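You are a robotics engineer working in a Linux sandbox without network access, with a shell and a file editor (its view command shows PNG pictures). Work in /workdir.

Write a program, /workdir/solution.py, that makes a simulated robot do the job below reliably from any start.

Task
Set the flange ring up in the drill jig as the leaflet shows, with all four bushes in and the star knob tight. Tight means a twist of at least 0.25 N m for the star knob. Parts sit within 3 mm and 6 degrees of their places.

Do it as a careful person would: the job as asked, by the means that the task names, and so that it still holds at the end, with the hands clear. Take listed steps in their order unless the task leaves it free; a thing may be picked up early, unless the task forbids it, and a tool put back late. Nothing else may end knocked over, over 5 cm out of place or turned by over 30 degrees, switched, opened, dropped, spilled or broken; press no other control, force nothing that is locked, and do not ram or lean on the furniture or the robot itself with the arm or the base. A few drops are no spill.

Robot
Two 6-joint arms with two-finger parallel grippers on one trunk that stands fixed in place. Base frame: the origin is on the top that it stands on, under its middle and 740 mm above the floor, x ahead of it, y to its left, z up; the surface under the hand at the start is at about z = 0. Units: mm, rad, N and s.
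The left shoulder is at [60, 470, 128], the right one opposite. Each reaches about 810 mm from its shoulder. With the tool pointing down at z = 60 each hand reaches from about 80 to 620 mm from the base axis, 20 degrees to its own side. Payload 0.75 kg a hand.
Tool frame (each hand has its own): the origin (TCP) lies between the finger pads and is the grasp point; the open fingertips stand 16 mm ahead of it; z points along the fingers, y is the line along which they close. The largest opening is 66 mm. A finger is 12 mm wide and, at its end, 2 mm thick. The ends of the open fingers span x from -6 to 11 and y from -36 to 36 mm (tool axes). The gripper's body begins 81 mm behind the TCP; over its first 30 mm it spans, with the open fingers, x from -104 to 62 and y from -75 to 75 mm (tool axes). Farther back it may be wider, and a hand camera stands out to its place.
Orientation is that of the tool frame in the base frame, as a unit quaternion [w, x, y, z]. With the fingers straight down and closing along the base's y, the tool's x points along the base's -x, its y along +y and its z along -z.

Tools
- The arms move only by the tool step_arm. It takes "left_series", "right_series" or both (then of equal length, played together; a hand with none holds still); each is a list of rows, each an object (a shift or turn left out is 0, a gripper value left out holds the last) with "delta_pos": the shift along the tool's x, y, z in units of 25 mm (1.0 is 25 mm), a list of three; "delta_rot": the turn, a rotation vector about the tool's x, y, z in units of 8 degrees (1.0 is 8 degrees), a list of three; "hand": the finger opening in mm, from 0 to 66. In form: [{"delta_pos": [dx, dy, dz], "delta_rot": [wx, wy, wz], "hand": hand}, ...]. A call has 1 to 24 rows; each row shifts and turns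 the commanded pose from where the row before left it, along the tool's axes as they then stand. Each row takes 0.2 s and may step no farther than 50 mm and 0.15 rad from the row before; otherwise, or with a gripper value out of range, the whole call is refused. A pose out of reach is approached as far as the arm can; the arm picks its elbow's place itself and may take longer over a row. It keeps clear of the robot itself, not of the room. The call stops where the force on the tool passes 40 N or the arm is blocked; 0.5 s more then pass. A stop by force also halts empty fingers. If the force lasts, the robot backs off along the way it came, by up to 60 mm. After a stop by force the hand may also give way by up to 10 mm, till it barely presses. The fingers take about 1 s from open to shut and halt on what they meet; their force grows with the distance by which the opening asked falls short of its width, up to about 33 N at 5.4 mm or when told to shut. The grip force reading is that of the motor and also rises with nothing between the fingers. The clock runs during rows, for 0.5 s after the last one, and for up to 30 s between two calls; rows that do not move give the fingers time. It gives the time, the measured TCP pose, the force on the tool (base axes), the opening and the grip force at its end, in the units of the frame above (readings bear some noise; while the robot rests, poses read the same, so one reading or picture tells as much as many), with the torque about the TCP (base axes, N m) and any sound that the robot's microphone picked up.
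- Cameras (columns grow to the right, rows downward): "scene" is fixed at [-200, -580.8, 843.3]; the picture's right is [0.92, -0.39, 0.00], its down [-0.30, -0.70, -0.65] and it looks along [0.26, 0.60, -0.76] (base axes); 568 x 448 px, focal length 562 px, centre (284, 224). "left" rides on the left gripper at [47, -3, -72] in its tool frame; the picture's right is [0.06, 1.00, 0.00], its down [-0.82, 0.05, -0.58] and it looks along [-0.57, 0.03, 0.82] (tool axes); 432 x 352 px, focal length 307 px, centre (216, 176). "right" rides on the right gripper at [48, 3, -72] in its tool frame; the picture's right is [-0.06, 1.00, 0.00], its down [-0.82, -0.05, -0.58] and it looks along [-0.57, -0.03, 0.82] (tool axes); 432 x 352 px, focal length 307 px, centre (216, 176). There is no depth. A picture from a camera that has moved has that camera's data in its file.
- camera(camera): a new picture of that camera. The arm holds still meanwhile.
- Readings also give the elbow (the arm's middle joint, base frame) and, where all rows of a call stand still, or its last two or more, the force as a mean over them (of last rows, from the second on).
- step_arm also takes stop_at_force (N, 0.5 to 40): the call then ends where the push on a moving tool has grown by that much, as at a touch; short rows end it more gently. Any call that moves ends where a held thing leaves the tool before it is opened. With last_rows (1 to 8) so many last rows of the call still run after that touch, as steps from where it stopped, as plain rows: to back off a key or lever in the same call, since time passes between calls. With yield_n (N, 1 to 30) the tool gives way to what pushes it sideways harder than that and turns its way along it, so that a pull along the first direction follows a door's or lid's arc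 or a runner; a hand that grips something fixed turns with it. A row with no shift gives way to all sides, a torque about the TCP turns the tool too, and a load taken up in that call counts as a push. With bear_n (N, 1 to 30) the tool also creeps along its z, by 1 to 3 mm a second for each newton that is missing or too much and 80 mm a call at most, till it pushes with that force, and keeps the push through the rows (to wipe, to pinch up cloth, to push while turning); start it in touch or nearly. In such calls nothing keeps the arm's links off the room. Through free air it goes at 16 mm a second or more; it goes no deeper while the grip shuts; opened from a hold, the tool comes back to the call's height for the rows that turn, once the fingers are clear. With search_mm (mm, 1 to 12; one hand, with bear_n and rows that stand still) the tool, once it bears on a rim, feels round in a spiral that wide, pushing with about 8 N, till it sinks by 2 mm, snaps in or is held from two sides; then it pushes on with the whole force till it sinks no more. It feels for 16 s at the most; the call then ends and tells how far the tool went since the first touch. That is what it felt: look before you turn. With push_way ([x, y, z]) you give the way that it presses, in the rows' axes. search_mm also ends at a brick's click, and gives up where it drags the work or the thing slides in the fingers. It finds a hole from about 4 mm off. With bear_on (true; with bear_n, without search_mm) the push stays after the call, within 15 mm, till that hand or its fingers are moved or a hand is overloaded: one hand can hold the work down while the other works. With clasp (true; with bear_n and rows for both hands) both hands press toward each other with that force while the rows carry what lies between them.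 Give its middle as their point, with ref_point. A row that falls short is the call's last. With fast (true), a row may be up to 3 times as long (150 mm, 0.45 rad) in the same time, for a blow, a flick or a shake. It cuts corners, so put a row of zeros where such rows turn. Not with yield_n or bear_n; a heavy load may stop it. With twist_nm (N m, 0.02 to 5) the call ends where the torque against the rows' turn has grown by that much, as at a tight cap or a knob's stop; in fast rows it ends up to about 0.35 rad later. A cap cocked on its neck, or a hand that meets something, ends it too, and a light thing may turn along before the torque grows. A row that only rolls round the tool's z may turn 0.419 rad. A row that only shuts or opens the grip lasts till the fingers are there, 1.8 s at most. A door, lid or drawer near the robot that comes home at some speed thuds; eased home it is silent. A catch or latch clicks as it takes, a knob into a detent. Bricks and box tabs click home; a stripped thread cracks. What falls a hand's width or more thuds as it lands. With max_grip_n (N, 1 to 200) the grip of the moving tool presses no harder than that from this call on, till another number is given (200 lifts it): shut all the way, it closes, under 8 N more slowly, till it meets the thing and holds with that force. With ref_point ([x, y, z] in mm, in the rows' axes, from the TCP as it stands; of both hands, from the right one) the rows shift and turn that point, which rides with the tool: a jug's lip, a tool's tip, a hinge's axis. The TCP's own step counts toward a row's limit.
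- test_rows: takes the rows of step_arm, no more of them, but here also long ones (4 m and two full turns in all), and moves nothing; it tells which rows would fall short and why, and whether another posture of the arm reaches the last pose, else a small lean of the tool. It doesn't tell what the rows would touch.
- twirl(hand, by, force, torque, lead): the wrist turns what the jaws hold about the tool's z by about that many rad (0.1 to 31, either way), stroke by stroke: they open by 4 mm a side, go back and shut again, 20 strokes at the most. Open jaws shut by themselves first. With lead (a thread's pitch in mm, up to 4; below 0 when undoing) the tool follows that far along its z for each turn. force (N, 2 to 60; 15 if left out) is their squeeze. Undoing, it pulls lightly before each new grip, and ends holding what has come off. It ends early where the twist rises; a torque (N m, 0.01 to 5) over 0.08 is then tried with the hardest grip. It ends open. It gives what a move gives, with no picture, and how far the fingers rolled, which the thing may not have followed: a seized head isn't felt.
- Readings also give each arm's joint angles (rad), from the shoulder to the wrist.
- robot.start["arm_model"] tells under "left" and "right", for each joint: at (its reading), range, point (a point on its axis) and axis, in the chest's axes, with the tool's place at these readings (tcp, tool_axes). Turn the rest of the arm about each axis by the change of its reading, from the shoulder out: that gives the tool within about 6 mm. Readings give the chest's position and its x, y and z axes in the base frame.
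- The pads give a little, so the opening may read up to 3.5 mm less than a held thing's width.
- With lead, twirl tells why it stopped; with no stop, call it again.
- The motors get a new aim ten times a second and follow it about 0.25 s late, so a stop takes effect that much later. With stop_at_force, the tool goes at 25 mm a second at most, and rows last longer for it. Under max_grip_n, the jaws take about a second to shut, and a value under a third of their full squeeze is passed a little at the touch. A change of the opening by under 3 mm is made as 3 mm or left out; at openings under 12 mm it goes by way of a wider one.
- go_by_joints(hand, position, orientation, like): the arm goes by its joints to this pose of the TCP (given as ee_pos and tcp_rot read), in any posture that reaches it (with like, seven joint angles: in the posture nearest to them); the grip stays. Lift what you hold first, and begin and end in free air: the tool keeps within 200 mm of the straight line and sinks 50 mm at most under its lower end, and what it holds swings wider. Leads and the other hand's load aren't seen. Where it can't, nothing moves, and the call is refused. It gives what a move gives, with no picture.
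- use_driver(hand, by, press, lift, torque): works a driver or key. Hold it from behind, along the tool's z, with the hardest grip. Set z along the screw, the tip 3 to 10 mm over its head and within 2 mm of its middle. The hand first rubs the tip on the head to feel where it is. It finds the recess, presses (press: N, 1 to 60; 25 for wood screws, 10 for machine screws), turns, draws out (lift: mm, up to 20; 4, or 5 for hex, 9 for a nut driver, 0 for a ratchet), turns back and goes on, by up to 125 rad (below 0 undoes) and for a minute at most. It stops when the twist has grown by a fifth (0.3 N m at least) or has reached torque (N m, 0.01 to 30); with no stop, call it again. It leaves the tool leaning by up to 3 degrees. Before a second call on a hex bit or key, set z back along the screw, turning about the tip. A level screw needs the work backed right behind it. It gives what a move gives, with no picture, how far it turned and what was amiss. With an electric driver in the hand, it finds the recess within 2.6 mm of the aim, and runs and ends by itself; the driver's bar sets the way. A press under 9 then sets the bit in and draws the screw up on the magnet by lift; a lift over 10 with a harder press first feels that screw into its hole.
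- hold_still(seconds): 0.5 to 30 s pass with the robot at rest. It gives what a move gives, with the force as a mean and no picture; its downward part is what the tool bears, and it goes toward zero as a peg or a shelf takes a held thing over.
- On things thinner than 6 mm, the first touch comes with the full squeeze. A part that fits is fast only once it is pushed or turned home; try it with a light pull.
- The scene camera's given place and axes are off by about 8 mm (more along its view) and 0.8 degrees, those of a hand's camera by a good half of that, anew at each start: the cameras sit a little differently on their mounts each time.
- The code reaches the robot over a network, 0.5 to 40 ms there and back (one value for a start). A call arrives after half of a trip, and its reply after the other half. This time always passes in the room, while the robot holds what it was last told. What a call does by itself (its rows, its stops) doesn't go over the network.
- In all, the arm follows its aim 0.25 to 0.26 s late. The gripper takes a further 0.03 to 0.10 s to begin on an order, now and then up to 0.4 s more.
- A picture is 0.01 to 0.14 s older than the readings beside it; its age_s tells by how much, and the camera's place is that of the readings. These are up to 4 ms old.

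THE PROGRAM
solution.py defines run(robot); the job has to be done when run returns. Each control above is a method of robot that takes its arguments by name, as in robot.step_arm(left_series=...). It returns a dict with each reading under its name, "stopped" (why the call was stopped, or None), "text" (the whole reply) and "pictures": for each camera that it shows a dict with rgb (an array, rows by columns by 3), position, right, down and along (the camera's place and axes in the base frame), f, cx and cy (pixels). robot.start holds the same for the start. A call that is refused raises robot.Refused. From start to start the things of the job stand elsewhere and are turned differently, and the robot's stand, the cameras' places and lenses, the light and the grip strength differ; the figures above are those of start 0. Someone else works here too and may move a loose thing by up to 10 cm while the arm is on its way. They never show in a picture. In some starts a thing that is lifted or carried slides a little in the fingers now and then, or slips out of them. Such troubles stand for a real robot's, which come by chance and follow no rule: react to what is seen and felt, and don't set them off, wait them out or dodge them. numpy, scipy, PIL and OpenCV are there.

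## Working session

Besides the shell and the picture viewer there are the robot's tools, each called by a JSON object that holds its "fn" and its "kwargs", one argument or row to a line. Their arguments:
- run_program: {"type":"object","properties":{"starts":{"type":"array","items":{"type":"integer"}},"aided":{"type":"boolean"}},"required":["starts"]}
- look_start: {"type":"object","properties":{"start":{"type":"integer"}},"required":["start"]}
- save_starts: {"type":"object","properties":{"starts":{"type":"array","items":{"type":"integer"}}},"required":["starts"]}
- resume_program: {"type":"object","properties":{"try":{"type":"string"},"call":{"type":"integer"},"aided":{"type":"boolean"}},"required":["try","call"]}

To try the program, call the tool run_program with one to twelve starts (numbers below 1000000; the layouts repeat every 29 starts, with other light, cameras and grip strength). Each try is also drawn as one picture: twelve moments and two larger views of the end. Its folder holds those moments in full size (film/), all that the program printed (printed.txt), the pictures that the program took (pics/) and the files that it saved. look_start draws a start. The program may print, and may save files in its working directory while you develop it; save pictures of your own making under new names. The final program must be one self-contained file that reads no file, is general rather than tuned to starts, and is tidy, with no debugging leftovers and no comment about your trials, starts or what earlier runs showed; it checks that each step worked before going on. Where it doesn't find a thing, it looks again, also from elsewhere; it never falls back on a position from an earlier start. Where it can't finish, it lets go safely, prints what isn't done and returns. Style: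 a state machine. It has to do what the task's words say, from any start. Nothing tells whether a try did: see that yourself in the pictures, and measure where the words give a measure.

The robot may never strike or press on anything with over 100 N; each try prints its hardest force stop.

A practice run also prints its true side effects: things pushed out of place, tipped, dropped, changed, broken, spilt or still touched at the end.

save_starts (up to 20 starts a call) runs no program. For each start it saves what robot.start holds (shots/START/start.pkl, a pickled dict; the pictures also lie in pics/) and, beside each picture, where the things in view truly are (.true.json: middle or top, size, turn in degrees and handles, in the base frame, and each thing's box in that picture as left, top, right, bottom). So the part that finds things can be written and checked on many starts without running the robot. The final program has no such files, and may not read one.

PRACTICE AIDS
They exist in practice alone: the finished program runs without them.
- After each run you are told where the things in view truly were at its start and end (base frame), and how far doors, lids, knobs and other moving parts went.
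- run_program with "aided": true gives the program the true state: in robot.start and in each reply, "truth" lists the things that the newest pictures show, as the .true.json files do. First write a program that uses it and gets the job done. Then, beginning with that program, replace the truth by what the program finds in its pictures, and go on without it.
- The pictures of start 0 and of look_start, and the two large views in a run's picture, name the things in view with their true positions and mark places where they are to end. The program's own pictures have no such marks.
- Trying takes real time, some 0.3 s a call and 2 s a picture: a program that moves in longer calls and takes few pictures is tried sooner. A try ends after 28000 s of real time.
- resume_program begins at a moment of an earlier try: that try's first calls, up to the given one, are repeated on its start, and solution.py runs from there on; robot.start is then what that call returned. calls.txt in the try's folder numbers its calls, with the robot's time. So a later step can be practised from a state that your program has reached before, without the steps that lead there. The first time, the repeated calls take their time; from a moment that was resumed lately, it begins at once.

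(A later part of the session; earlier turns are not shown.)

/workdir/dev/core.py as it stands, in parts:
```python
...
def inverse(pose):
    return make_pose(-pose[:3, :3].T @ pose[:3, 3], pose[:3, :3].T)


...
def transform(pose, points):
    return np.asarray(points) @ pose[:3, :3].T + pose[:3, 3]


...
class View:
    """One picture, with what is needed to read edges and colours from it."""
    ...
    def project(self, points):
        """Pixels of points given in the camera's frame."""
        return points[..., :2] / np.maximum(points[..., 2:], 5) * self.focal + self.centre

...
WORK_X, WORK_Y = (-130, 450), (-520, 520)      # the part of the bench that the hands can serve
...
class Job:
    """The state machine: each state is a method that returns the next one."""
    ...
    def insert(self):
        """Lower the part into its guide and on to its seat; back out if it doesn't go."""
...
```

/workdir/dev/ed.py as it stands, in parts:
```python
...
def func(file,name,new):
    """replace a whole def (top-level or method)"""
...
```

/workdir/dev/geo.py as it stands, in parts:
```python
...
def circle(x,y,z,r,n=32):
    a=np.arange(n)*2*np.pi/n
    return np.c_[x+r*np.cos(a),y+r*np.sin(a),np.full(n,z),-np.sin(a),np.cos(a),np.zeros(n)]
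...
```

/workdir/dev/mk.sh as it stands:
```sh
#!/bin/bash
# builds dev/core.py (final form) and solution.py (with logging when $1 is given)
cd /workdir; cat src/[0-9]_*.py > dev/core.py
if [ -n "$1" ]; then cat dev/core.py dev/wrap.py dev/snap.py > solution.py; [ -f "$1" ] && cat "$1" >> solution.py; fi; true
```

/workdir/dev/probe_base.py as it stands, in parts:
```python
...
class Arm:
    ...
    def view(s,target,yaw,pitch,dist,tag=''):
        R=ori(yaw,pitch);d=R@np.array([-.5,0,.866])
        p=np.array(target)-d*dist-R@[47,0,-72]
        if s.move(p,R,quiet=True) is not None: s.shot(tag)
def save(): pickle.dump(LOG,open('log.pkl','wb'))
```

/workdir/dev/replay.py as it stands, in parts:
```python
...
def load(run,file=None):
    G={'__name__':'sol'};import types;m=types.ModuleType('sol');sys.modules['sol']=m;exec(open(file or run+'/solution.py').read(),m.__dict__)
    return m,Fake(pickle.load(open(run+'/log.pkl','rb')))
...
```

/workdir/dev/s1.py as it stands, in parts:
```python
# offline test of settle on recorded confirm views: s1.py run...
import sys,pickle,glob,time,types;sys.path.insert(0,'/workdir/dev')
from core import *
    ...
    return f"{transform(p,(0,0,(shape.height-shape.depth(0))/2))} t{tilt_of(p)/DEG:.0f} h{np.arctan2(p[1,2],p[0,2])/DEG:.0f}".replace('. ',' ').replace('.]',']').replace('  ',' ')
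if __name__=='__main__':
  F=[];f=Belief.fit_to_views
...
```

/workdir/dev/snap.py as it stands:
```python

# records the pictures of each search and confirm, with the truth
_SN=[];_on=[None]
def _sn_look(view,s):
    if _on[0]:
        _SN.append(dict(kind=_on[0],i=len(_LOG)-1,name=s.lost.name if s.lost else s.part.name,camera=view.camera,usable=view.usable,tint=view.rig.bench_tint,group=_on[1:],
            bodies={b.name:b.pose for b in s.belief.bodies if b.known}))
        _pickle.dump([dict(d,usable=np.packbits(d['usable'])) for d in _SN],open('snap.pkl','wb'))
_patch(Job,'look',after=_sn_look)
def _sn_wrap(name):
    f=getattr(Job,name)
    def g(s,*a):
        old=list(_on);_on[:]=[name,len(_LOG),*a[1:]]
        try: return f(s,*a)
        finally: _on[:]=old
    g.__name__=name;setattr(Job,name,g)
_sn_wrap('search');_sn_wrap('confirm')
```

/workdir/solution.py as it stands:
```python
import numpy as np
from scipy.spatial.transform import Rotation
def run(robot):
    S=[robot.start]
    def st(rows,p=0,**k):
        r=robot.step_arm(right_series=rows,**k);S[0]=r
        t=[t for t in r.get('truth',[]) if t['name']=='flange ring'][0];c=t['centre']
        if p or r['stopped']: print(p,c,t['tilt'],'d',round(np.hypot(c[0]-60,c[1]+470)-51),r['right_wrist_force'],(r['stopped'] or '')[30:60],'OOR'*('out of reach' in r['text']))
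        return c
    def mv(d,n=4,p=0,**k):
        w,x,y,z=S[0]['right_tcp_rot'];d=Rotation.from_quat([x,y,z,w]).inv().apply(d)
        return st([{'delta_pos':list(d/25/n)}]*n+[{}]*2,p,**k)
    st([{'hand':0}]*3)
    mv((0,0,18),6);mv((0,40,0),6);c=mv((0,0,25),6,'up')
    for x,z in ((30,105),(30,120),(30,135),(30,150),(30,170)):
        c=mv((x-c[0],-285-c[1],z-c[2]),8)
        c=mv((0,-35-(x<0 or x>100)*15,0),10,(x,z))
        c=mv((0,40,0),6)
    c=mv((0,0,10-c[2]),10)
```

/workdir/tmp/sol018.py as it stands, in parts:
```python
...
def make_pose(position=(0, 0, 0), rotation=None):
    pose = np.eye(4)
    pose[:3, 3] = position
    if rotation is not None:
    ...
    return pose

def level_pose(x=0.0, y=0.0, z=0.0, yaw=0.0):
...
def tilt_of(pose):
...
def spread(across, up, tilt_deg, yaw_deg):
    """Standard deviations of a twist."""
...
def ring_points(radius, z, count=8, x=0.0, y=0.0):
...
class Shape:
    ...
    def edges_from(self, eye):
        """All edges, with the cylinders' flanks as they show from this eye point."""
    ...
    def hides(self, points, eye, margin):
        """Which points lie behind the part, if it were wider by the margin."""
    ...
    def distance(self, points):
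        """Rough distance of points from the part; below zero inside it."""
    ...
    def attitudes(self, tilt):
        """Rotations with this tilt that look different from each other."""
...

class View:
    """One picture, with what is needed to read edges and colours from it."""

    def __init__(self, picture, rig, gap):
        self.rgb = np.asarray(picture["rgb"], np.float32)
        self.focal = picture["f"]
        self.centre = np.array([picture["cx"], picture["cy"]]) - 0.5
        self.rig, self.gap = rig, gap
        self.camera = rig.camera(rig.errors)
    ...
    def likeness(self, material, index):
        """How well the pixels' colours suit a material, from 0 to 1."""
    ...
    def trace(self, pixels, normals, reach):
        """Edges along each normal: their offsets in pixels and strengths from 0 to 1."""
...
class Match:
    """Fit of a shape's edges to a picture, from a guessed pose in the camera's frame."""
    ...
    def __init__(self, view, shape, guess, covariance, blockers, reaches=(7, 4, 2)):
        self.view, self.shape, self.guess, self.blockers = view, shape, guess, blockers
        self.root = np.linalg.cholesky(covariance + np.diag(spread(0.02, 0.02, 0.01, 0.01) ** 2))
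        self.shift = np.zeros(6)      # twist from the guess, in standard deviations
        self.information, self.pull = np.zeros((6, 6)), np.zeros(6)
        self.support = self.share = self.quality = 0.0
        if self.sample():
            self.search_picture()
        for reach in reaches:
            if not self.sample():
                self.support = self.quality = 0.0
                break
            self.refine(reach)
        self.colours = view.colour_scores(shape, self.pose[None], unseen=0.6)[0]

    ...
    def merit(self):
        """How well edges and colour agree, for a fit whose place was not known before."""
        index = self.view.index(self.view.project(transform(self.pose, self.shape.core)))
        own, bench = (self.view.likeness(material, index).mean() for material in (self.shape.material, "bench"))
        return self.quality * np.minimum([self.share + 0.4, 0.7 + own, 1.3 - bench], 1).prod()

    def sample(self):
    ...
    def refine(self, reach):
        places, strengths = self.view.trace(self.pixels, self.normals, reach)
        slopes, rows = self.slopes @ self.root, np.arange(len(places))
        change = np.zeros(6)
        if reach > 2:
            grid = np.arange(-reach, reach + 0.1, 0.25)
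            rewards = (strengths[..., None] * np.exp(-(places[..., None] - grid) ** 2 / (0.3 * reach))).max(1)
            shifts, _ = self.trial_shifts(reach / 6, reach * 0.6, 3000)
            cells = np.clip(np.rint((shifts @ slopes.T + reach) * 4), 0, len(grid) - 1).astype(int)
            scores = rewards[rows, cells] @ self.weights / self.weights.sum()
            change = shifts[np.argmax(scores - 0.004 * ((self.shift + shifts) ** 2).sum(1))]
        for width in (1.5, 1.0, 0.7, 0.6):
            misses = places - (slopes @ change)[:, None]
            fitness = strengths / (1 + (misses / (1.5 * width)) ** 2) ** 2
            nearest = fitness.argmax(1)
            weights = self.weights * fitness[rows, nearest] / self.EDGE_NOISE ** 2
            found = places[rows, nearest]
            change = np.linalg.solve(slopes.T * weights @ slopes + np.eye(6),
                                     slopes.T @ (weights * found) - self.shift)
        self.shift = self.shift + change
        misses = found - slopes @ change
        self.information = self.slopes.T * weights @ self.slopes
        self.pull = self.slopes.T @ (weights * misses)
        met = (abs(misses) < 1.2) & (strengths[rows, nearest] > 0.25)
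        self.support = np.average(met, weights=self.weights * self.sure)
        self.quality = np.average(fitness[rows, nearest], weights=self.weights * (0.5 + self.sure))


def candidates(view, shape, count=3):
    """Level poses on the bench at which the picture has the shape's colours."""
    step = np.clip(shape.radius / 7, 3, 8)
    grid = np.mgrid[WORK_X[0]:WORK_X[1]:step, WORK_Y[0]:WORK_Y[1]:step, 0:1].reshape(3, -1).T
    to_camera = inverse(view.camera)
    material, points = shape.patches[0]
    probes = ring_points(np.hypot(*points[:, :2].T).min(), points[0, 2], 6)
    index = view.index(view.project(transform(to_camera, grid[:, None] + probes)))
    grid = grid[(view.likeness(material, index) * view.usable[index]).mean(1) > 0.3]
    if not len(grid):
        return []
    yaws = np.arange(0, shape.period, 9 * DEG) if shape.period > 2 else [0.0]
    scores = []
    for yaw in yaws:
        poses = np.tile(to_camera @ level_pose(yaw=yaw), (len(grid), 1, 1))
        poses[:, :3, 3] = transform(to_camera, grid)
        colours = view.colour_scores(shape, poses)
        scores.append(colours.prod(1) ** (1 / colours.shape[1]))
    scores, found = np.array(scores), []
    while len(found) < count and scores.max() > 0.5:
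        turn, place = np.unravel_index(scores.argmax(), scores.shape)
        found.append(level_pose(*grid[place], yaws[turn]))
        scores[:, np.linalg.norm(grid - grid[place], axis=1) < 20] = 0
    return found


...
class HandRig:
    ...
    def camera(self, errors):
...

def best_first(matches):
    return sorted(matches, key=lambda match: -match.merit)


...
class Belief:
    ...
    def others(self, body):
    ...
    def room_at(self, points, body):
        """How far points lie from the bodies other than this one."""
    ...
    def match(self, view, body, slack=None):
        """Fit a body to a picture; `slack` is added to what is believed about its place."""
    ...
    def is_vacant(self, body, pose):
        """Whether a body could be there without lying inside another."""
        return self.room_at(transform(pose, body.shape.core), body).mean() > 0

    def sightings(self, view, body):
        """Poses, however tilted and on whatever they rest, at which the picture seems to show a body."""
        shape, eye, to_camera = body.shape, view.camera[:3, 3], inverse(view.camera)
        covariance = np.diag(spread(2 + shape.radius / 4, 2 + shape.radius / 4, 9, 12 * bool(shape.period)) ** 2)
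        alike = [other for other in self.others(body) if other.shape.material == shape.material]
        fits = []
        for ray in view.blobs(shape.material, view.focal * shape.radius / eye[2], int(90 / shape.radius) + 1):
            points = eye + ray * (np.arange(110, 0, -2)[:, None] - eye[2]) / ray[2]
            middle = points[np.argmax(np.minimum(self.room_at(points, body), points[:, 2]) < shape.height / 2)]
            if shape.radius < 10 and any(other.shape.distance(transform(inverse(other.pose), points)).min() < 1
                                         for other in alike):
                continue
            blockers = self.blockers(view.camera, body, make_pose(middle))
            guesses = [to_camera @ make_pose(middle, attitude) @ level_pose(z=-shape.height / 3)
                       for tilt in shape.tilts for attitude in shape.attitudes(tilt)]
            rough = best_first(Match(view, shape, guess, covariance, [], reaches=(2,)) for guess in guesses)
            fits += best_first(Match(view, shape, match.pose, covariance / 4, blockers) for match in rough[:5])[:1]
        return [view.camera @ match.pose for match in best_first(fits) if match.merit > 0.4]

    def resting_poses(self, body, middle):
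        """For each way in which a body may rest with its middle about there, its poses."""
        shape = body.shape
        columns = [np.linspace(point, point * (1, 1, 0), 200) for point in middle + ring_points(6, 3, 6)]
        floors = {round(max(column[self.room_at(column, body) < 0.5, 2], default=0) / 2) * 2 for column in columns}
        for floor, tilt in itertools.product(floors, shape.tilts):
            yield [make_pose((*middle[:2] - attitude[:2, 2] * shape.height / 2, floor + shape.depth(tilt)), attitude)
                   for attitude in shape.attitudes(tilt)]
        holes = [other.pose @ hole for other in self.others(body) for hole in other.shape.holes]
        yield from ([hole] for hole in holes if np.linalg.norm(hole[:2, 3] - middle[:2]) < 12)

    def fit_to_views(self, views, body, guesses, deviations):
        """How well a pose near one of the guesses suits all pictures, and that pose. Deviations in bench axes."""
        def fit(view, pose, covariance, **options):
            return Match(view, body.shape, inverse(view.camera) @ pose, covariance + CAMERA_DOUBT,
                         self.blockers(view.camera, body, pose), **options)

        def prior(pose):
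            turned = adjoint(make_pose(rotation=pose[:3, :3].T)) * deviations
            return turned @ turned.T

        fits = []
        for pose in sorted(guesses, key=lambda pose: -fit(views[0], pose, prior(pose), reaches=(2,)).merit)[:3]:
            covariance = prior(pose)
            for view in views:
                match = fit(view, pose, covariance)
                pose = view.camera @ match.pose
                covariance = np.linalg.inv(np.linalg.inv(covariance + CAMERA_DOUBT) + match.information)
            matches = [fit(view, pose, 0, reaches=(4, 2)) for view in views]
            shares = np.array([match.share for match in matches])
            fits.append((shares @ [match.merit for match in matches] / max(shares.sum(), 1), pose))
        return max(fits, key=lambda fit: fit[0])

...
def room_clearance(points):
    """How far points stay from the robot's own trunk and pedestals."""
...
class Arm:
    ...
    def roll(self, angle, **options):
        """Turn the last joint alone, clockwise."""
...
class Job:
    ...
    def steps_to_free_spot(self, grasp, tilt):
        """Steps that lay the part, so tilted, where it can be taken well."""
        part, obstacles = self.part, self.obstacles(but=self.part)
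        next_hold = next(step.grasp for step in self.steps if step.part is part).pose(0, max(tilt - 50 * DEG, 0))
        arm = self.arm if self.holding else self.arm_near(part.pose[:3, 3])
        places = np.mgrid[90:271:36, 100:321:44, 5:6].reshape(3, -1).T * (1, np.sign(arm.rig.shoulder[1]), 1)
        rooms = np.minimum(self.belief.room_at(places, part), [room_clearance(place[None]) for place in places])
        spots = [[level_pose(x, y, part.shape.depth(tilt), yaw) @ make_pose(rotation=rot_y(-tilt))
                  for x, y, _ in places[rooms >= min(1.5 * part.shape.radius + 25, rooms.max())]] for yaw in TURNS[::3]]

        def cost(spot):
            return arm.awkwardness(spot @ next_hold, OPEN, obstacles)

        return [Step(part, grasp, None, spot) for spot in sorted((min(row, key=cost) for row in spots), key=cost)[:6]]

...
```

View /workdir/tmp/a.png

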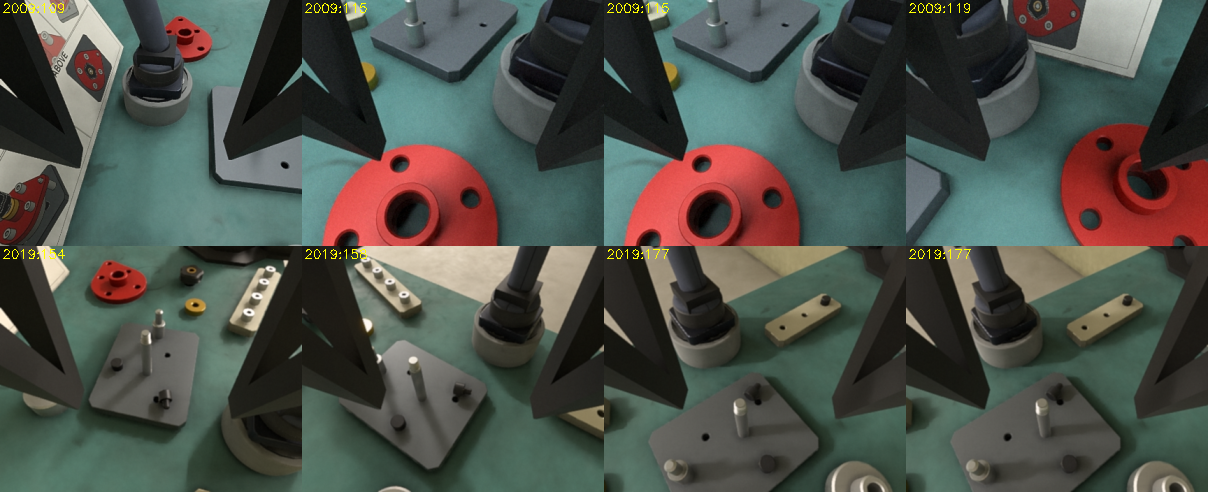

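```bash
cd /workdir; export OMP_NUM_THREADS=1; ls runs/*/snap.pkl | tr '\n' ' '; (timeout 560 python3 dev/s1.py runs/018_start{2009,2013,2015,2023} > tmp/s1a.txt 2>&1 &  timeout 560 python3 dev/s1.py runs/018_start{2019,2011} > tmp/s1b.txt 2>&1; wait); cat tmp/s1[ab].txt | grep -E "button|bush " | grep -E "True|T \[" | cut -c1-140 | sed 's/ \+/ /g; s/\[ /[/g' | head -70; wc -l tmp/s1?.txt
```

```text
runs/017_start0/snap.pkl runs/017_start1015/snap.pkl runs/017_start1051/snap.pkl runs/017_start1057/snap.pkl runs/018_start13/snap.pkl runs/018_start2/snap.pkl runs/018_start2009/snap.pkl runs/018_start2011/snap.pkl runs/018_start2013/snap.pkl runs/018_start2015/snap.pkl runs/018_start2019/snap.pkl runs/018_start2023/snap.pkl runs/018_start5/snap.pkl runs/018_start6/snap.pkl 2009 73 button 1 2 True T [7 -101 11] t180 | 0.77 [6 -101 12] t179 h-177 | alt 0.38 t66 | loose 0.71 t1 1s
2009 193 button 1 2 True T False | 0.37 [-22 449 8] t97 h-44 | alt 0.26 t68 | loose 0.24 t91 1s
2009 479 button 1 2 True T False | 0.40 [-25 447 7] t97 h-47 | alt 0.28 t42 | loose 0.20 t81 1s
2009 725 button 1 2 True T False | 0.41 [99 379 8] t93 h-90 | alt 0.32 t125 | loose 0.32 t117 1s
2009 739 button 1 2 True T False | 0.42 [47 546 8] t76 h-90 | alt 0.34 t125 | loose 0.26 t135 1s
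2009 960 button 1 2 True T False | 0.40 [97 379 8] t93 h-90 | alt 0.33 t175 | loose 0.34 t123 1s
2009 974 button 1 2 True T False | 0.41 [45 546 7] t75 h-88 | alt 0.32 t124 | loose 0.26 t129 1s
2009 989 button 1 1 True T False | 0.54 [121 426 7] t74 h134 | alt 0.33 t91 | loose 0.24 t136 0s
2009 1024 button 1 1 True T False | 0.39 [7 447 13] t126 h-153 | alt 0.38 t90 | loose 0.32 t88 0s
2009 1061 button 2 3 True T [287 -181 17] t0 | 0.71 [287 -183 19] t1 h84 | alt 0.64 t177 | loose 0.66 t5 1s
2009 1165 button 3 3 True T [152 -29 24] t90 | 0.65 [153 -30 24] t89 h-166 | alt 0.36 t125 | loose 0.64 t89 1s
2009 1399 l bush 1 3 True T False | 0.37 [382 151 9] t102 h180 | alt 0.10 t179 | loose 0.39 t103 1s
2009 1419 l bush 1 3 True T False | 0.37 [383 262 10] t102 h180 | alt 0.08 t178 | loose 0.37 t102 1s
2009 1441 l bush 1 3 True T False | 0.37 [383 345 9] t102 h-180 | alt 0.12 t68 | loose 0.40 t103 1s
2009 1462 l bush 1 3 True T False | 0.37 [383 437 9] t102 h180 | alt 0.12 t69 | loose 0.41 t103 1s
2009 1483 l bush 1 3 True T False | 0.36 [384 541 10] t102 h180 | alt 0.10 t40 | loose 0.40 t103 1s
2009 1517 l bush 1 3 True T False | 0.36 [273 660 9] t104 h-91 | alt 0.16 t70 | loose 0.13 t87 1s
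2009 1571 l bush 2 3 True T False | 0.42 [-160 -128 12] t74 h60 | alt 0.40 t97 | loose 0.30 t95 1s
2013 72 button 1 3 True T [249 -320 27] t0 | 0.66 [252 -318 28] t3 h53 | alt 0.43 t61 | loose 0.65 t4 1s
2013 174 button 3 3 True T [289 -45 8] t90 | 0.69 [290 -42 9] t90 h85 | alt 0.34 t39 | loose 0.70 t91 1s
2015 74 button 1 3 True T [113 -68 27] t0 | 0.67 [115 -69 27] t4 h44 | alt 0.31 t94 | loose 0.68 t5 1s
2015 176 button 3 3 True T [323 -217 17] t0 | 0.66 [326 -217 17] t3 h33 | alt 0.64 t177 | loose 0.67 t4 1s
2023 73 button 1 3 True T [279 -306 24] t90 | 0.60 [272 -306 24] t91 h140 | alt 0.33 t123 | loose 0.61 t92 1s
2023 221 button 2 1 True T False | 0.65 [-7 -443 8] t89 h-146 | alt 0.26 t124 | loose 0.17 t89 0s
2023 330 button 2 3 True T [194 -288 8] t90 | 0.35 [176 -289 9] t91 h8 | alt 0.30 t122 | loose 0.60 t89 1s
2023 573 l bush 1 3 True T False | 0.43 [143 19 26] t87 h-90 | alt 0.25 t126 | loose 0.28 t99 3s
2019 89 button 1 3 True T [124 100 8] t90 | 0.56 [126 98 8] t91 h27 | alt 0.29 t2 | loose 0.39 t93 1s
2019 239 button 2 1 True T False | 0.58 [4 446 8] t89 h146 | alt 0.40 t72 | loose 0.42 t73 0s
2019 581 button 2 2 True T False | 0.39 [119 516 9] t71 h-135 | alt 0.15 t125 | loose 0.10 t84 1s
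2019 598 button 2 1 True T False | 0.63 [7 492 8] t90 h-146 | alt 0.45 t69 | loose 0.18 t89 0s
2019 756 button 2 1 True T False | 0.59 [-22 444 8] t90 h-52 | alt 0.50 t70 | loose 0.17 t112 0s
2019 879 button 3 3 True T [125 34 11] t180 | 0.44 [127 33 11] t178 h24 | alt 0.32 t68 | loose 0.50 t3 1s
2019 1062 l bush 1 3 True T False | 0.36 [104 -75 26] t68 h31 | alt 0.34 t91 | loose 0.17 t62 1s
2011 73 button 1 3 True T [182 76 27] t0 | 0.66 [184 75 27] t4 h-106 | alt 0.39 t175 | loose 0.66 t4 1s
2011 175 button 2 3 True T [53 162 11] t0 | 0.66 [56 161 11] t3 h-115 | alt 0.35 t175 | loose 0.66 t3 1s
2011 463 l bush 1 3 True T [210 -64 13] t180 | 0.51 [210 -66 13] t179 h9 | alt 0.34 t73 | loose 0.32 t12 2s
2011 515 l bush 1 3 True T False | 0.38 [393 111 8] t88 h49 | alt 0.30 t173 | loose 0.27 t63 1s
2011 691 l bush 1 3 True T [210 -64 13] t180 | 0.57 [210 -65 13] t178 h54 | alt 0.30 t38 | loose 0.55 t179 2s
2011 711 l bush 1 3 True T [210 -64 13] t180 | 0.57 [210 -65 13] t177 h40 | alt 0.28 t3 | loose 0.28 t162 2s
2011 751 l bush 1 3 True T False | 0.37 [423 137 11] t71 h3 | alt 0.29 t126 | loose 0.31 t60 1s
2011 771 l bush 1 3 True T False | 0.38 [457 162 10] t83 h-1 | alt 0.32 t125 | loose 0.37 t111 1s
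2011 821 l bush 2 3 True T [118 -141 9] t90 | 0.48 [118 -141 10] t89 h138 | alt 0.32 t127 | loose 0.42 t75 1s
2011 986 l bush 3 2 True T False | 0.36 [-2 -404 9] t96 h135 | alt 0.17 t41 | loose 0.36 t106 1s
   64 tmp/s1a.txt
   54 tmp/s1b.txt
  118 total
```

```bash
cd /workdir; export OMP_NUM_THREADS=1; cat > dev/u0.py <<'E'
# collects views with stray pegs into tmp/pegs.pkl
from s1 import *
D=[]
for f in sorted(glob.glob('runs/*/snap.pkl')):
    run=f[:-9];L=pickle.load(open(run+'/log.pkl','rb'));cnt=Counter()
    start={k:v for k,v in L[0][2].items()}
    for s in pickle.load(open(f,'rb')):
        if s['name'][:4] not in('rest','dril'): continue
        r=L[s['i']][2];(side,p),=r['pictures'].items();kind=s['name'].rstrip('1234 ')
        T=[t for t in r.get('truth',[]) if t['name']==kind and not any(n[:9]==kind[:9] and n!=s['name'] and np.linalg.norm(q[:3,3]-t['centre'])<13 for n,q in s['bodies'].items())]
        us=np.unpackbits(s['usable']).reshape(352,432);vis=[]
        for t in T:
            c=transform(inverse(s['camera']),t['centre']);px=c[:2]/c[2]*p['f']+(216,176)
            if 12<px[0]<420 and 12<px[1]<340 and us[int(px[1]),int(px[0])]: vis.append(t)
        key=tuple(np.round(np.array(vis[0]['centre'])/20)) if vis else None;cnt[key]+=1
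        if cnt[key]<=(8 if vis else 6): D.append(dict(s,run=run[5:],side=side,pic=p,truth=vis,start=start,key=key))
pickle.dump(D,open('tmp/pegs.pkl','wb'));print(len(D),Counter((d['name'][:4],bool(d['truth'])) for d in D),len({(d['run'],d['key']) for d in D if d['key']}))
E
cat > dev/u.py <<'E'
import sys,pickle,glob,time,types;sys.path.insert(0,'/workdir/dev')
from core import *
np.set_printoptions(precision=0,suppress=True,linewidth=200)
J={}
def cases(f=lambda d:True):
    for d in pickle.load(open('/workdir/tmp/pegs.pkl','rb')):
        if not f(d): continue
        if d['run'] not in J: J[d['run']]=Job(types.SimpleNamespace(start=d['start']))
        job=J[d['run']]
        for b in job.belief.bodies:
            b.parent=None;b.local=d['bodies'].get(b.name)
            if b.name==d['name']: body=b;b.local=None
        rig=job.arms[d['side']=='right'].rig;rig.bench_tint=d['tint']
        v=View(d['pic'],rig,66);v.camera=d['camera'];v.usable=np.unpackbits(d['usable']).reshape(v.usable.shape);v.tint
        yield d,job,body,v
def crop(v,c,txt='',half=35,size=100):
    P=transform(inverse(v.camera),c);c=v.project(P);k=size/(half*v.focal/P[2])/2
    im=cv2.warpAffine(np.clip(v.rgb*1.3,0,255).astype(np.uint8),np.array([[k,0,size/2-k*c[0]],[0,k,size/2-k*c[1]]]),(size,size),flags=cv2.INTER_CUBIC)
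    cv2.putText(im,txt,(2,10),0,.35,(255,255,0));return im
def sheet(T,n=12):
    T=list(T)
    while len(T)%n: T.append(T[0]*0)
    cv2.imwrite('/workdir/tmp/a.png',np.vstack([np.hstack(T[i:i+n]) for i in range(0,len(T),n)])[...,::-1])
E
python3 dev/u0.py; python3 - <<'E'
import sys;sys.path.insert(0,'dev')
from u import *
T=[];c=Counter()
for d,job,body,v in cases(lambda d:d['truth'] and d['name'][0]=='d'):
    c[d['run'],d['key']]+=1
    if c[d['run'],d['key']]<=6: T.append(crop(v,d['truth'][0]['centre'],f"{d['run'][9:]}:{d['i']}"))
sheet(T)
E
```

```text
159 Counter({('rest', True): 87, ('dril', True): 43, ('rest', False): 26, ('dril', False): 3}) 29
```

View /workdir/tmp/a.png

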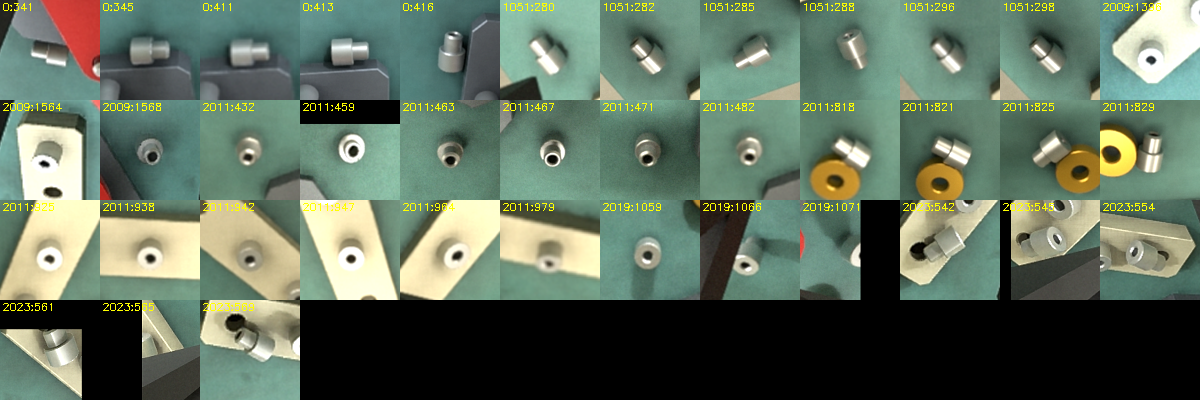

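```bash
cd /workdir; export OMP_NUM_THREADS=1; cat > dev/u1.py <<'E'
from u import *
def blobs(self,material,radius,P):
    step=radius/5
    grid=np.moveaxis(np.mgrid[WORK_X[0]:WORK_X[1]:step,WORK_Y[0]:WORK_Y[1]:step,12:13][...,0],0,-1)
    index=self.index(self.project(transform(inverse(self.camera),grid)))
    usable=self.usable[index].astype(np.float32)
    tint=(self.tint[index]*(P['c'],P['c'],1)).astype(np.float32)
    B=lambda a,s:cv2.GaussianBlur(a.astype(np.float32),(0,0),s)
    like=B(self.likeness(material,index)*usable,2.5)
    rough=np.linalg.norm(tint-B(tint,1.5),axis=2)
    f=np.dstack([tint,P['r']*rough])
    inner,outer=B(f,P['s']),B(f,1.2)
    C=np.sort([np.linalg.norm(inner-np.roll(outer,np.rint(o[:2]).astype(int),(0,1)),axis=2) for o in ring_points(P['d'],0,12)],axis=0)
    scores=C[P['a']:P['b']].mean(0)*(like+P['l'])*(B(usable,1.5)>.9)
    while scores.max()>0.01:
        pixel=cv2.minMaxLoc(scores)[3];s=scores.max()
        cv2.circle(scores,pixel,9,0,-1)
        yield grid[pixel[::-1]]-self.camera[:3,3],s
def old(v,m,r,P):
    for ray in v.blobs(m,v.focal*r/v.camera[2,3],40): yield ray,1
CS=list(cases(lambda d:d['truth']))
def ev(fn,P,show=0):
    R=[];S=[]
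    for d,job,body,v in CS:
        eye=v.camera[:3,3];b=job.belief;rank=0;found=99
        alike=[o for o in b.others(body) if o.shape.material==body.shape.material]
        for ray,s in itertools.islice(fn(v,body.shape.material,body.shape.radius,P),40):
            pts=eye+ray*(np.arange(eye[2],0,-2)[:,None]-eye[2])/ray[2]
            if room_clearance(pts)<0 or any(o.shape.distance(transform(inverse(o.pose),pts)).min()<1 for o in alike): continue
            if min(np.linalg.norm(pts-t['centre'],axis=1).min() for t in d['truth'])<9: found=rank;S.append(s);break
            rank+=1
        R.append(found)
    R=np.array(R);k=np.array([d['name'][0]=='d' for d,*_ in CS])
    print({a:b for a,b in P.items() if P0[a]!=b},[[int((R[m]<n).sum()) for n in(1,3,6,12,100)] for m in(~k,k)],np.percentile(S,[3,10,50])*100)
    if show: sheet([crop(v,d['truth'][0]['centre'],f"{d['run'][9:]}:{d['i']} {r}") for (d,job,body,v),r in zip(CS,R) if r>=6])
P0=dict(c=2,r=2,s=2.2,d=9,a=1,b=5,l=.1)
if __name__=='__main__':
    ev(old,P0);ev(blobs,P0,1)
    for k,vs in dict(r=(0,4),c=(3.5,),d=(7.5,11),l=(0,.4),b=(3,8),s=(1.5,)).items():
        for x in vs: ev(blobs,dict(P0,**{k:x}))
E
time python3 dev/u1.py
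```

```text
{} [[51, 67, 72, 76, 87], [12, 16, 19, 26, 43]] [100. 100. 100.]
{} [[35, 67, 76, 78, 87], [15, 23, 30, 33, 43]] [30. 47. 70.]
{'r': 0} [[45, 70, 77, 79, 87], [14, 20, 26, 33, 43]] [20. 31. 66.]
{'r': 4} [[23, 64, 75, 79, 87], [19, 28, 32, 36, 43]] [29. 53. 86.]
{'c': 3.5} [[40, 60, 72, 76, 87], [10, 19, 28, 33, 43]] [29. 52. 91.]
{'d': 7.5} [[26, 59, 69, 74, 87], [10, 20, 28, 33, 43]] [14. 32. 59.]
{'d': 11} [[46, 64, 75, 75, 87], [16, 24, 33, 38, 43]] [15. 48. 74.]
{'l': 0} [[38, 67, 75, 79, 87], [17, 25, 32, 36, 43]] [27. 42. 62.]
{'l': 0.4} [[30, 64, 72, 75, 87], [12, 18, 22, 31, 43]] [24. 61. 91.]
{'b': 3} [[35, 66, 72, 77, 87], [17, 24, 32, 36, 43]] [16. 34. 66.]
{'b': 8} [[39, 67, 76, 80, 87], [11, 21, 27, 35, 43]] [36. 51. 78.]
{'s': 1.5} [[27, 64, 73, 79, 87], [17, 24, 32, 34, 43]] [24. 53. 81.]
real	2m43.997s
user	2m27.250s
sys	0m16.114s
```

View /workdir/tmp/a.png

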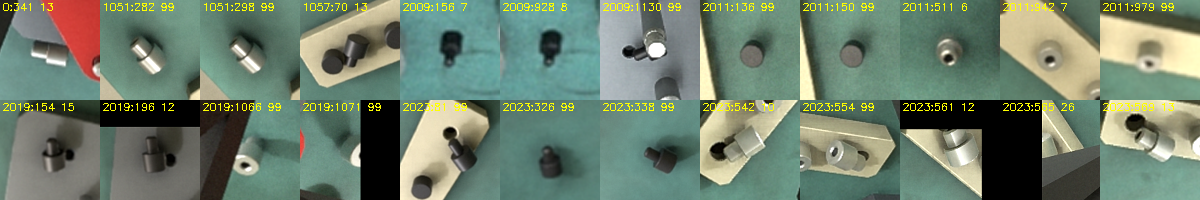

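```bash
cd /workdir; export OMP_NUM_THREADS=1; rm -rf tmp/src018; cp -r src tmp/src018; python3 - <<'E'
import sys;sys.path.insert(0,'dev');from ed import *
func(2,'blobs','''
    def blobs(self, material, radius):
        """Rays toward patches of a material and about this radius that stand out all round, the clearest first."""
        def blurred(picture, width):
            return cv2.GaussianBlur(picture.astype(np.float32), (0, 0), width)

        grid = bench_grid(radius / 5, 12)
        index = self.index(self.project(transform(inverse(self.camera), grid)))
        tint = self.tint[index] * (2, 2, 1)
        looks = np.dstack([tint, 2 * np.linalg.norm(tint - blurred(tint, 1.5), axis=2)])
        inside, outside = blurred(looks, 2.2), blurred(looks, 1.2)
        contrasts = np.sort([np.linalg.norm(inside - np.roll(outside, shift, (0, 1)), axis=2)
                             for shift in np.rint(ring_points(11, 0, 12)[:, :2]).astype(int)], axis=0)
        scores = contrasts[1:5].mean(0) * blurred((self.likeness(material, index) + 0.03) * self.usable[index], 2.5)
        scores[blurred(self.usable[index], 1.5) < 0.9] = 0
        while scores.max() > 0.08:
            cell = cv2.minMaxLoc(scores)[3]
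            cv2.circle(scores, cell, 9, 0, -1)
            yield grid[cell[::-1]] - self.camera[:3, 3]
''')
sub(2,'''class View:''','''def bench_grid(step, z):
    return np.moveaxis(np.mgrid[WORK_X[0]:WORK_X[1]:step, WORK_Y[0]:WORK_Y[1]:step, z:z + 1][..., 0], 0, -1)


class View:''','''np.mgrid[WORK_X[0]:WORK_X[1]:step, WORK_Y[0]:WORK_Y[1]:step, 0:1].reshape(3, -1).T''','''bench_grid(step, 0).reshape(-1, 3)''')
func(3,'sightings','''
    def sightings(self, view, body):
        """Fits, however tilted and on whatever they rest, to the patches of a picture that may be a body."""
        shape, eye, to_camera = body.shape, view.camera[:3, 3], inverse(view.camera)
        covariance = np.diag(spread(2 + shape.radius / 4, 2 + shape.radius / 4, 9, 12 * bool(shape.period)) ** 2)
        twins = [other for other in self.others(body) if other.shape.radius == shape.radius]
        for ray in view.blobs(shape.material, shape.radius):
            points = eye + ray * (np.arange(eye[2], 0, -2)[:, None] - eye[2]) / ray[2]
            if min(room_clearance(points), distance_to(twins, points).min()) < 1:
                continue
            middle = points[np.argmax(np.minimum(distance_to(self.others(body), points), points[:, 2]) < shape.height / 2)]
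            blockers = self.blockers(view.camera, body, make_pose(middle))
            guesses = [to_camera @ make_pose(middle, attitude) @ level_pose(z=-shape.height / 3)
                       for tilt in shape.tilts for attitude in shape.attitudes(tilt)]
            rough = best_first(Match(view, shape, guess, covariance, [], reaches=(2,)) for guess in guesses)
            yield best_first(Match(view, shape, match.pose, covariance / 4, blockers) for match in rough[:5])[0]
''')
func(3,'room_at','')
sub(3,'''def best_first(''','''def distance_to(bodies, points):
    gaps = [body.shape.distance(transform(inverse(body.pose), points)) for body in bodies]
    return np.min(gaps, axis=0, initial=np.inf)


def best_first(''','self.room_at(transform(pose, body.shape.core), body)','distance_to(self.others(body), transform(pose, body.shape.core))','self.room_at(column, body)','distance_to(self.others(body), column)')
sub(5,'self.belief.room_at(places, part)','distance_to(self.belief.others(part), places)')
E
dev/mk.sh; cat > dev/u2.py <<'E'
from u import *
R=[]
for n,(d,job,body,v) in enumerate(cases()):
    if n%2!=int(sys.argv[1]): continue
    t0=time.time();F=[]
    for m in itertools.islice(job.belief.sightings(v,body),12):
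        p=v.camera@m.pose;c=transform(p,(0,0,1));e=v.camera[:3,3];u=(c-e)/np.linalg.norm(c-e)
        F.append(dict(merit=m.merit,true=any(np.linalg.norm(np.cross(t['centre']-e,u))<14 for t in d['truth']),pose=p,s=m.support,q=m.quality,sh=m.share))
    R.append((n,d['run'],d['i'],d['name'],d['truth'],F,time.time()-t0));pickle.dump(R,open(f'tmp/u2_{sys.argv[1]}.pkl','wb'))
E
cat > dev/u3.py <<'E'
from u import *
R=sorted(sum((pickle.load(open(f'tmp/u2_{i}.pkl','rb')) for i in(0,1)),[]),key=lambda r:r[0]);print(len(R),np.mean([r[-1] for r in R]))
for k in 'rd':
    print(k,' '.join(f"{r[0]}:{100*max([f['merit'] for f in r[5] if f['true']],default=0):.0f}/{100*max([f['merit'] for f in r[5] if not f['true']],default=0):.0f}" for r in R if r[3][0]==k and r[4]))
E
(timeout 570 python3 dev/u2.py 0 & timeout 570 python3 dev/u2.py 1; wait); python3 dev/u3.py
```

```text
159 4.409089178409216
r 6:81/67 7:82/87 8:84/71 9:76/67 10:84/84 11:83/73 13:78/76 14:77/92 25:60/65 26:57/71 27:60/66 28:56/64 29:63/64 30:65/58 31:73/62 32:69/76 33:75/71 40:64/57 41:65/63 42:73/41 43:70/57 44:68/54 45:66/74 46:83/87 47:82/70 48:83/78 49:0/61 50:73/72 51:70/50 52:75/62 53:66/48 54:78/69 55:81/59 56:68/58 57:77/60 61:75/64 62:76/59 63:76/59 64:0/66 65:0/64 67:0/63 71:71/62 72:73/69 73:68/74 74:74/64 95:78/63 96:81/64 97:81/55 98:79/61 99:81/74 100:73/85 101:72/65 102:68/37 103:58/66 104:76/68 105:80/70 106:43/62 107:84/62 108:82/57 109:79/59 110:81/65 111:61/82 112:73/62 113:50/64 115:66/63 116:47/82 117:68/79 118:49/60 119:51/73 120:54/53 121:54/64 122:55/59 123:58/69 124:62/54 130:77/62 131:63/59 132:75/60 133:68/70 134:70/56 138:63/63 139:66/65 140:64/76 141:70/58 148:70/62 149:60/85 150:50/61 151:65/70
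d 0:62/64 1:62/66 3:69/58 4:66/67 5:70/47 18:52/58 19:52/61 20:46/79 21:54/57 22:53/51 23:50/64 24:50/58 58:78/63 59:53/64 60:61/66 75:66/62 78:56/61 79:35/70 80:43/64 81:37/67 82:64/63 83:58/61 84:41/61 85:67/49 86:59/57 87:56/66 88:59/54 89:73/50 90:61/54 91:55/56 92:74/59 93:57/54 94:64/63 135:61/63 136:54/69 137:0/67 152:72/65 153:75/86 154:71/67 155:72/60 156:0/63 157:72/68 158:73/69
```

```bash
cd /workdir; export OMP_NUM_THREADS=1; cat > dev/u4.py <<'E'
from u import *
R=sorted(sum((pickle.load(open(f'tmp/u2_{i}.pkl','rb')) for i in(0,1)),[]),key=lambda r:r[0]);T={'r':[],'d':[]}
for r,(d,job,body,v) in zip(R,cases()):
    F=[f for f in r[5] if not f['true']]
    if F:
        f=max(F,key=lambda f:f['merit']);T[r[3][0]].append((f['merit'],crop(v,f['pose'][:3,3],f"{r[0]} {f['merit']*100:.0f} t{tilt_of(f['pose'])/DEG:.0f} {int(job.belief.is_vacant(body,f['pose']))}")))
sheet([t[1] for k in 'rd' for t in sorted(T[k],key=lambda t:-t[0])[:48 if k=='r' else 24:2 if k=='r' else 1]])
E
python3 dev/u4.py
```

```text
(no output)
```

View /workdir/tmp/a.png

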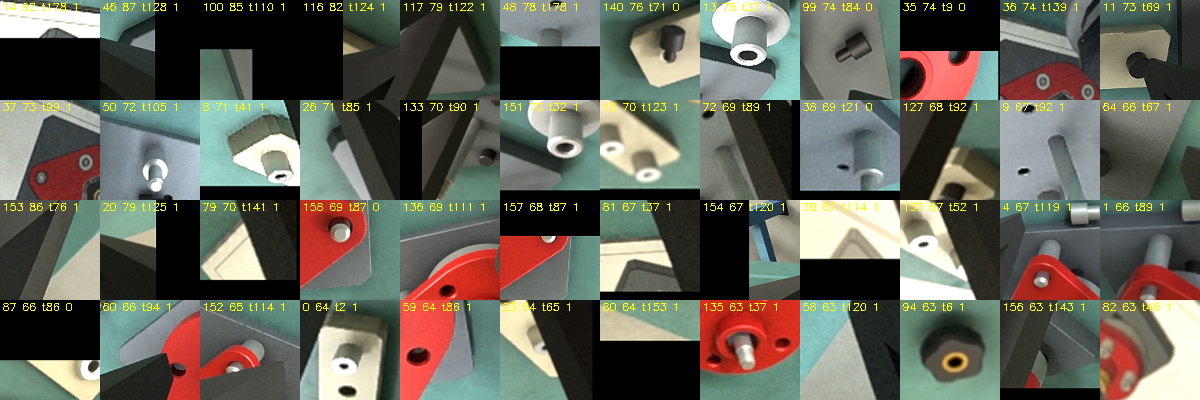

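```bash
cd /workdir; export OMP_NUM_THREADS=1; cat > dev/u5.py <<'E'
from u import *
R=sorted(sum((pickle.load(open(f'tmp/u2_{i}.pkl','rb')) for i in(0,1)),[]),key=lambda r:r[0]);X=[]
for r,(d,job,body,v) in zip(R,cases()):
    sh=body.shape
    for rank,f in enumerate(r[5]):
        P=inverse(v.camera)@f['pose'];m=Match(v,sh,P,np.diag(spread(.2,.2,.5,0)**2),job.belief.blockers(v.camera,body,f['pose']),reaches=(2,))
        if not m.quality: continue
        eye=inverse(P)[:3,3];e=sh.edges_from(eye);e=e[~sh.hides(e[:,:3],eye,-.4)]
        places,st=v.trace(m.pixels,m.normals,2);fit=(st/(1+(places/.9)**2)**2).max(1)
        A=(m.normals.T*m.weights)@m.normals;B=(m.normals.T*m.weights*fit)@m.normals
        iso=np.linalg.eigvalsh(B)[0]/(np.trace(A)/2)
        idx=v.index(v.project(transform(P,sh.core)));own=v.likeness(sh.material,idx).mean();bench=v.likeness('bench',idx).mean()
        t=v.tint[idx].mean(0);c=transform(P,(0,0,sh.height/2));o=v.index(v.project(c+ring_points(sh.radius*1.8,0,16)))
        con=np.sort(np.linalg.norm((v.tint[o]-t)*(2,2,1),axis=1)*v.usable[o]);dark=np.sort((v.tint[o][:,2]-t[2])*v.usable[o])
        X.append((r[0],r[3][0]=='d',f['true'],rank,m.quality,m.share,len(m.pixels)/len(e),iso,own,bench,np.median(con),con[4],dark[5],distance_to(job.belief.others(body),transform(f['pose'],sh.core)).mean(),np.average(fit,weights=m.weights)))
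np.save('tmp/X.npy',np.array(X,float))
E
python3 dev/u5.py; cat > dev/u6.py <<'E'
import numpy as np
X=np.load('tmp/X.npy');n,bush,true,rank,q,sh,al,iso,own,bench,cm,c4,dark,vac,qa=X.T
M=np.minimum
def ev(name,s):
    o=[]
    for b in(0,1):
        T=[];R=[]
        for k in np.unique(n[(bush==b)&(true==1)]):
            t=s[(n==k)&(true==1)].max();T.append(t);R.append((s[(n==k)&(true==0)]>t).sum())
        F=s[(bush==b)&(true==0)];p=np.percentile(T,[10,25,50]);o.append(f"top1 {sum(r==0 for r in R)}/{len(R)} T{p.round(2)} F>{[int((F>x).sum()) for x in p]}")
    print(name,' | '.join(o))
col=M(.7+own,1)*M(1.3-bench,1)
ev('old   ',q*M(sh+.4,1)*col)
ev('al    ',q*M(al+.1,1)*col)
ev('qa    ',qa*M(al+.1,1)*col)
ev('iso   ',iso*M(al+.1,1)*col)
ev('own   ',q*M(al+.1,1)*M(.4+own,1)*M(1.3-bench,1))
ev('c4    ',q*M(al+.1,1)*col*M(.5+2*c4,1))
ev('rank  ',q*M(al+.1,1)*col-.01*rank)
ev('vac   ',q*M(al+.1,1)*col*(vac>-1))
ev('all   ',q*M(al+.1,1)*M(.4+own,1)*M(1.3-bench,1)-.01*rank)
E
python3 dev/u6.py
```

```text
old    top1 53/83 T[0.55 0.64 0.71] F>[341, 103, 42] | top1 21/41 T[0.46 0.53 0.61] F>[279, 141, 57]
al     top1 61/83 T[0.55 0.63 0.69] F>[240, 74, 15] | top1 23/41 T[0.46 0.53 0.59] F>[237, 123, 43]
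qa     top1 72/83 T[0.48 0.58 0.67] F>[132, 19, 1] | top1 29/41 T[0.43 0.5  0.56] F>[172, 51, 9]
iso    top1 74/83 T[0.4  0.5  0.61] F>[67, 18, 0] | top1 37/41 T[0.33 0.37 0.45] F>[17, 15, 3]
own    top1 71/83 T[0.51 0.63 0.68] F>[211, 30, 5] | top1 24/41 T[0.41 0.52 0.59] F>[248, 89, 28]
c4     top1 63/83 T[0.53 0.63 0.69] F>[185, 51, 12] | top1 26/41 T[0.41 0.52 0.57] F>[181, 82, 30]
rank   top1 67/83 T[0.53 0.62 0.68] F>[140, 32, 4] | top1 25/41 T[0.43 0.49 0.55] F>[188, 90, 29]
vac    top1 61/83 T[0.52 0.62 0.69] F>[323, 81, 14] | top1 22/41 T[0.41 0.51 0.58] F>[327, 136, 44]
all    top1 77/83 T[0.51 0.61 0.67] F>[106, 21, 2] | top1 25/41 T[0.41 0.49 0.54] F>[164, 60, 25]
```

```bash
cd /workdir; export OMP_NUM_THREADS=1; sed -i '/^ev(/d' dev/u6.py; cat >> dev/u6.py <<'E'
b=M(1.3-bench,1)
ev('iso     ',iso*M(al+.1,1)*col)
ev('iso sh  ',iso*M(sh+.3,1)*col)
ev('own .5  ',iso*M(al+.1,1)*M(.5+own,1)*b)
ev('own .3  ',iso*M(al+.1,1)*M(.3+own,1)*b)
ev('nobench ',iso*M(al+.1,1)*M(.5+own,1))
ev('al.3    ',iso*M(al+.3,1)*M(.5+own,1)*b)
ev('sh.3    ',iso*M(sh+.3,1)*M(.5+own,1)*b)
ev('rank    ',iso*M(al+.3,1)*M(.5+own,1)*b-.01*rank)
E
python3 dev/u6.py
```

```text
iso      top1 74/83 T[0.4  0.5  0.61] F>[67, 18, 0] | top1 37/41 T[0.33 0.37 0.45] F>[17, 15, 3]
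iso sh   top1 74/83 T[0.41 0.5  0.62] F>[65, 25, 1] | top1 35/41 T[0.34 0.38 0.45] F>[18, 15, 2]
own .5   top1 75/83 T[0.4  0.49 0.61] F>[61, 14, 0] | top1 37/41 T[0.33 0.36 0.45] F>[13, 10, 2]
own .3   top1 77/83 T[0.36 0.49 0.61] F>[65, 15, 0] | top1 37/41 T[0.33 0.36 0.45] F>[10, 7, 1]
nobench  top1 75/83 T[0.4  0.49 0.61] F>[60, 14, 0] | top1 38/41 T[0.33 0.36 0.45] F>[13, 10, 2]
al.3     top1 75/83 T[0.41 0.5  0.61] F>[55, 17, 0] | top1 37/41 T[0.34 0.38 0.45] F>[12, 9, 2]
sh.3     top1 75/83 T[0.4  0.5  0.61] F>[68, 18, 1] | top1 36/41 T[0.34 0.38 0.45] F>[13, 11, 2]
rank     top1 77/83 T[0.4  0.49 0.61] F>[34, 10, 0] | top1 38/41 T[0.3  0.35 0.42] F>[12, 7, 2]
```

```bash
cd /workdir; export OMP_NUM_THREADS=1; python3 - <<'E'
import sys;sys.path.insert(0,'dev');from ed import *
sub(2,'''        own, bench = (self.view.likeness(material, index).mean() for material in (self.shape.material, "bench"))
        return self.quality * np.minimum([self.share + 0.4, 0.7 + own, 1.3 - bench], 1).prod()
''','''        colour = self.view.likeness(self.shape.material, index).mean()
        return self.all_round * min(self.share + 0.3, 1) * min(colour + 0.4, 1)
''','''        self.support = self.share = self.quality = 0.0
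        if''','''        self.share = 0.0              # of the sure edges that are in sight
        self.support = 0.0            # of those that are met
        self.quality = 0.0            # how well the edges are met
        self.all_round = 0.0          # the same for the direction of edges that is met worst
        if''','''self.support = self.quality = 0.0
                break''','''self.support = self.quality = self.all_round = 0.0
                break''','''weights=self.weights * (0.5 + self.sure))
''','''weights=self.weights * (0.5 + self.sure))
        directions = self.normals.T * self.weights * fitness[rows, nearest] @ self.normals
        self.all_round = 2 * np.linalg.eigvalsh(directions)[0] / self.weights.sum()
''')
sub(3,'max(shares.sum(), 1)','max(shares.sum(), 1.5)')
E
dev/mk.sh; (timeout 570 python3 dev/u2.py 0 & timeout 570 python3 dev/u2.py 1; wait); python3 dev/u3.py
```

```text
159 3.7307669636588425
r 6:81/51 7:82/40 8:84/50 9:49/49 10:85/63 11:79/49 13:75/38 14:73/37 25:35/59 26:51/40 27:54/47 28:50/45 29:60/35 30:61/34 31:75/53 32:63/49 33:72/40 40:51/38 41:50/37 42:46/19 43:51/38 44:48/38 45:58/44 46:82/36 47:82/19 48:77/74 49:35/56 50:60/34 51:68/32 52:70/51 53:56/37 54:72/48 55:65/42 56:66/34 57:78/44 61:76/54 62:77/43 63:76/49 64:32/35 65:0/48 67:0/52 71:68/39 72:72/37 73:67/40 74:69/31 95:76/50 96:82/22 97:78/33 98:79/22 99:76/61 100:68/30 101:67/33 102:60/23 103:44/51 104:72/47 105:79/26 106:25/30 107:81/16 108:80/14 109:80/16 110:79/26 111:57/40 112:71/41 113:43/36 115:59/21 116:44/28 117:58/28 118:49/44 119:41/44 120:49/30 121:50/46 122:39/46 123:42/47 124:55/49 130:54/45 131:59/43 132:62/31 133:54/32 134:41/21 138:61/38 139:62/29 140:46/44 141:56/59 148:62/42 149:59/32 150:42/44 151:54/36
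d 0:55/44 1:56/31 3:45/41 4:62/30 5:68/24 18:28/42 19:38/13 20:33/8 21:31/16 22:39/20 23:31/13 24:41/10 58:70/28 59:64/45 60:58/47 75:46/35 78:61/49 79:39/24 80:40/24 81:42/40 82:49/36 83:47/37 84:38/22 85:52/33 86:46/26 87:50/36 88:52/24 89:61/35 90:51/21 91:44/30 92:65/29 93:49/37 94:40/27 135:59/40 136:43/29 137:0/34 152:50/29 153:55/9 154:66/32 155:42/8 156:0/26 157:63/24 158:61/25
```

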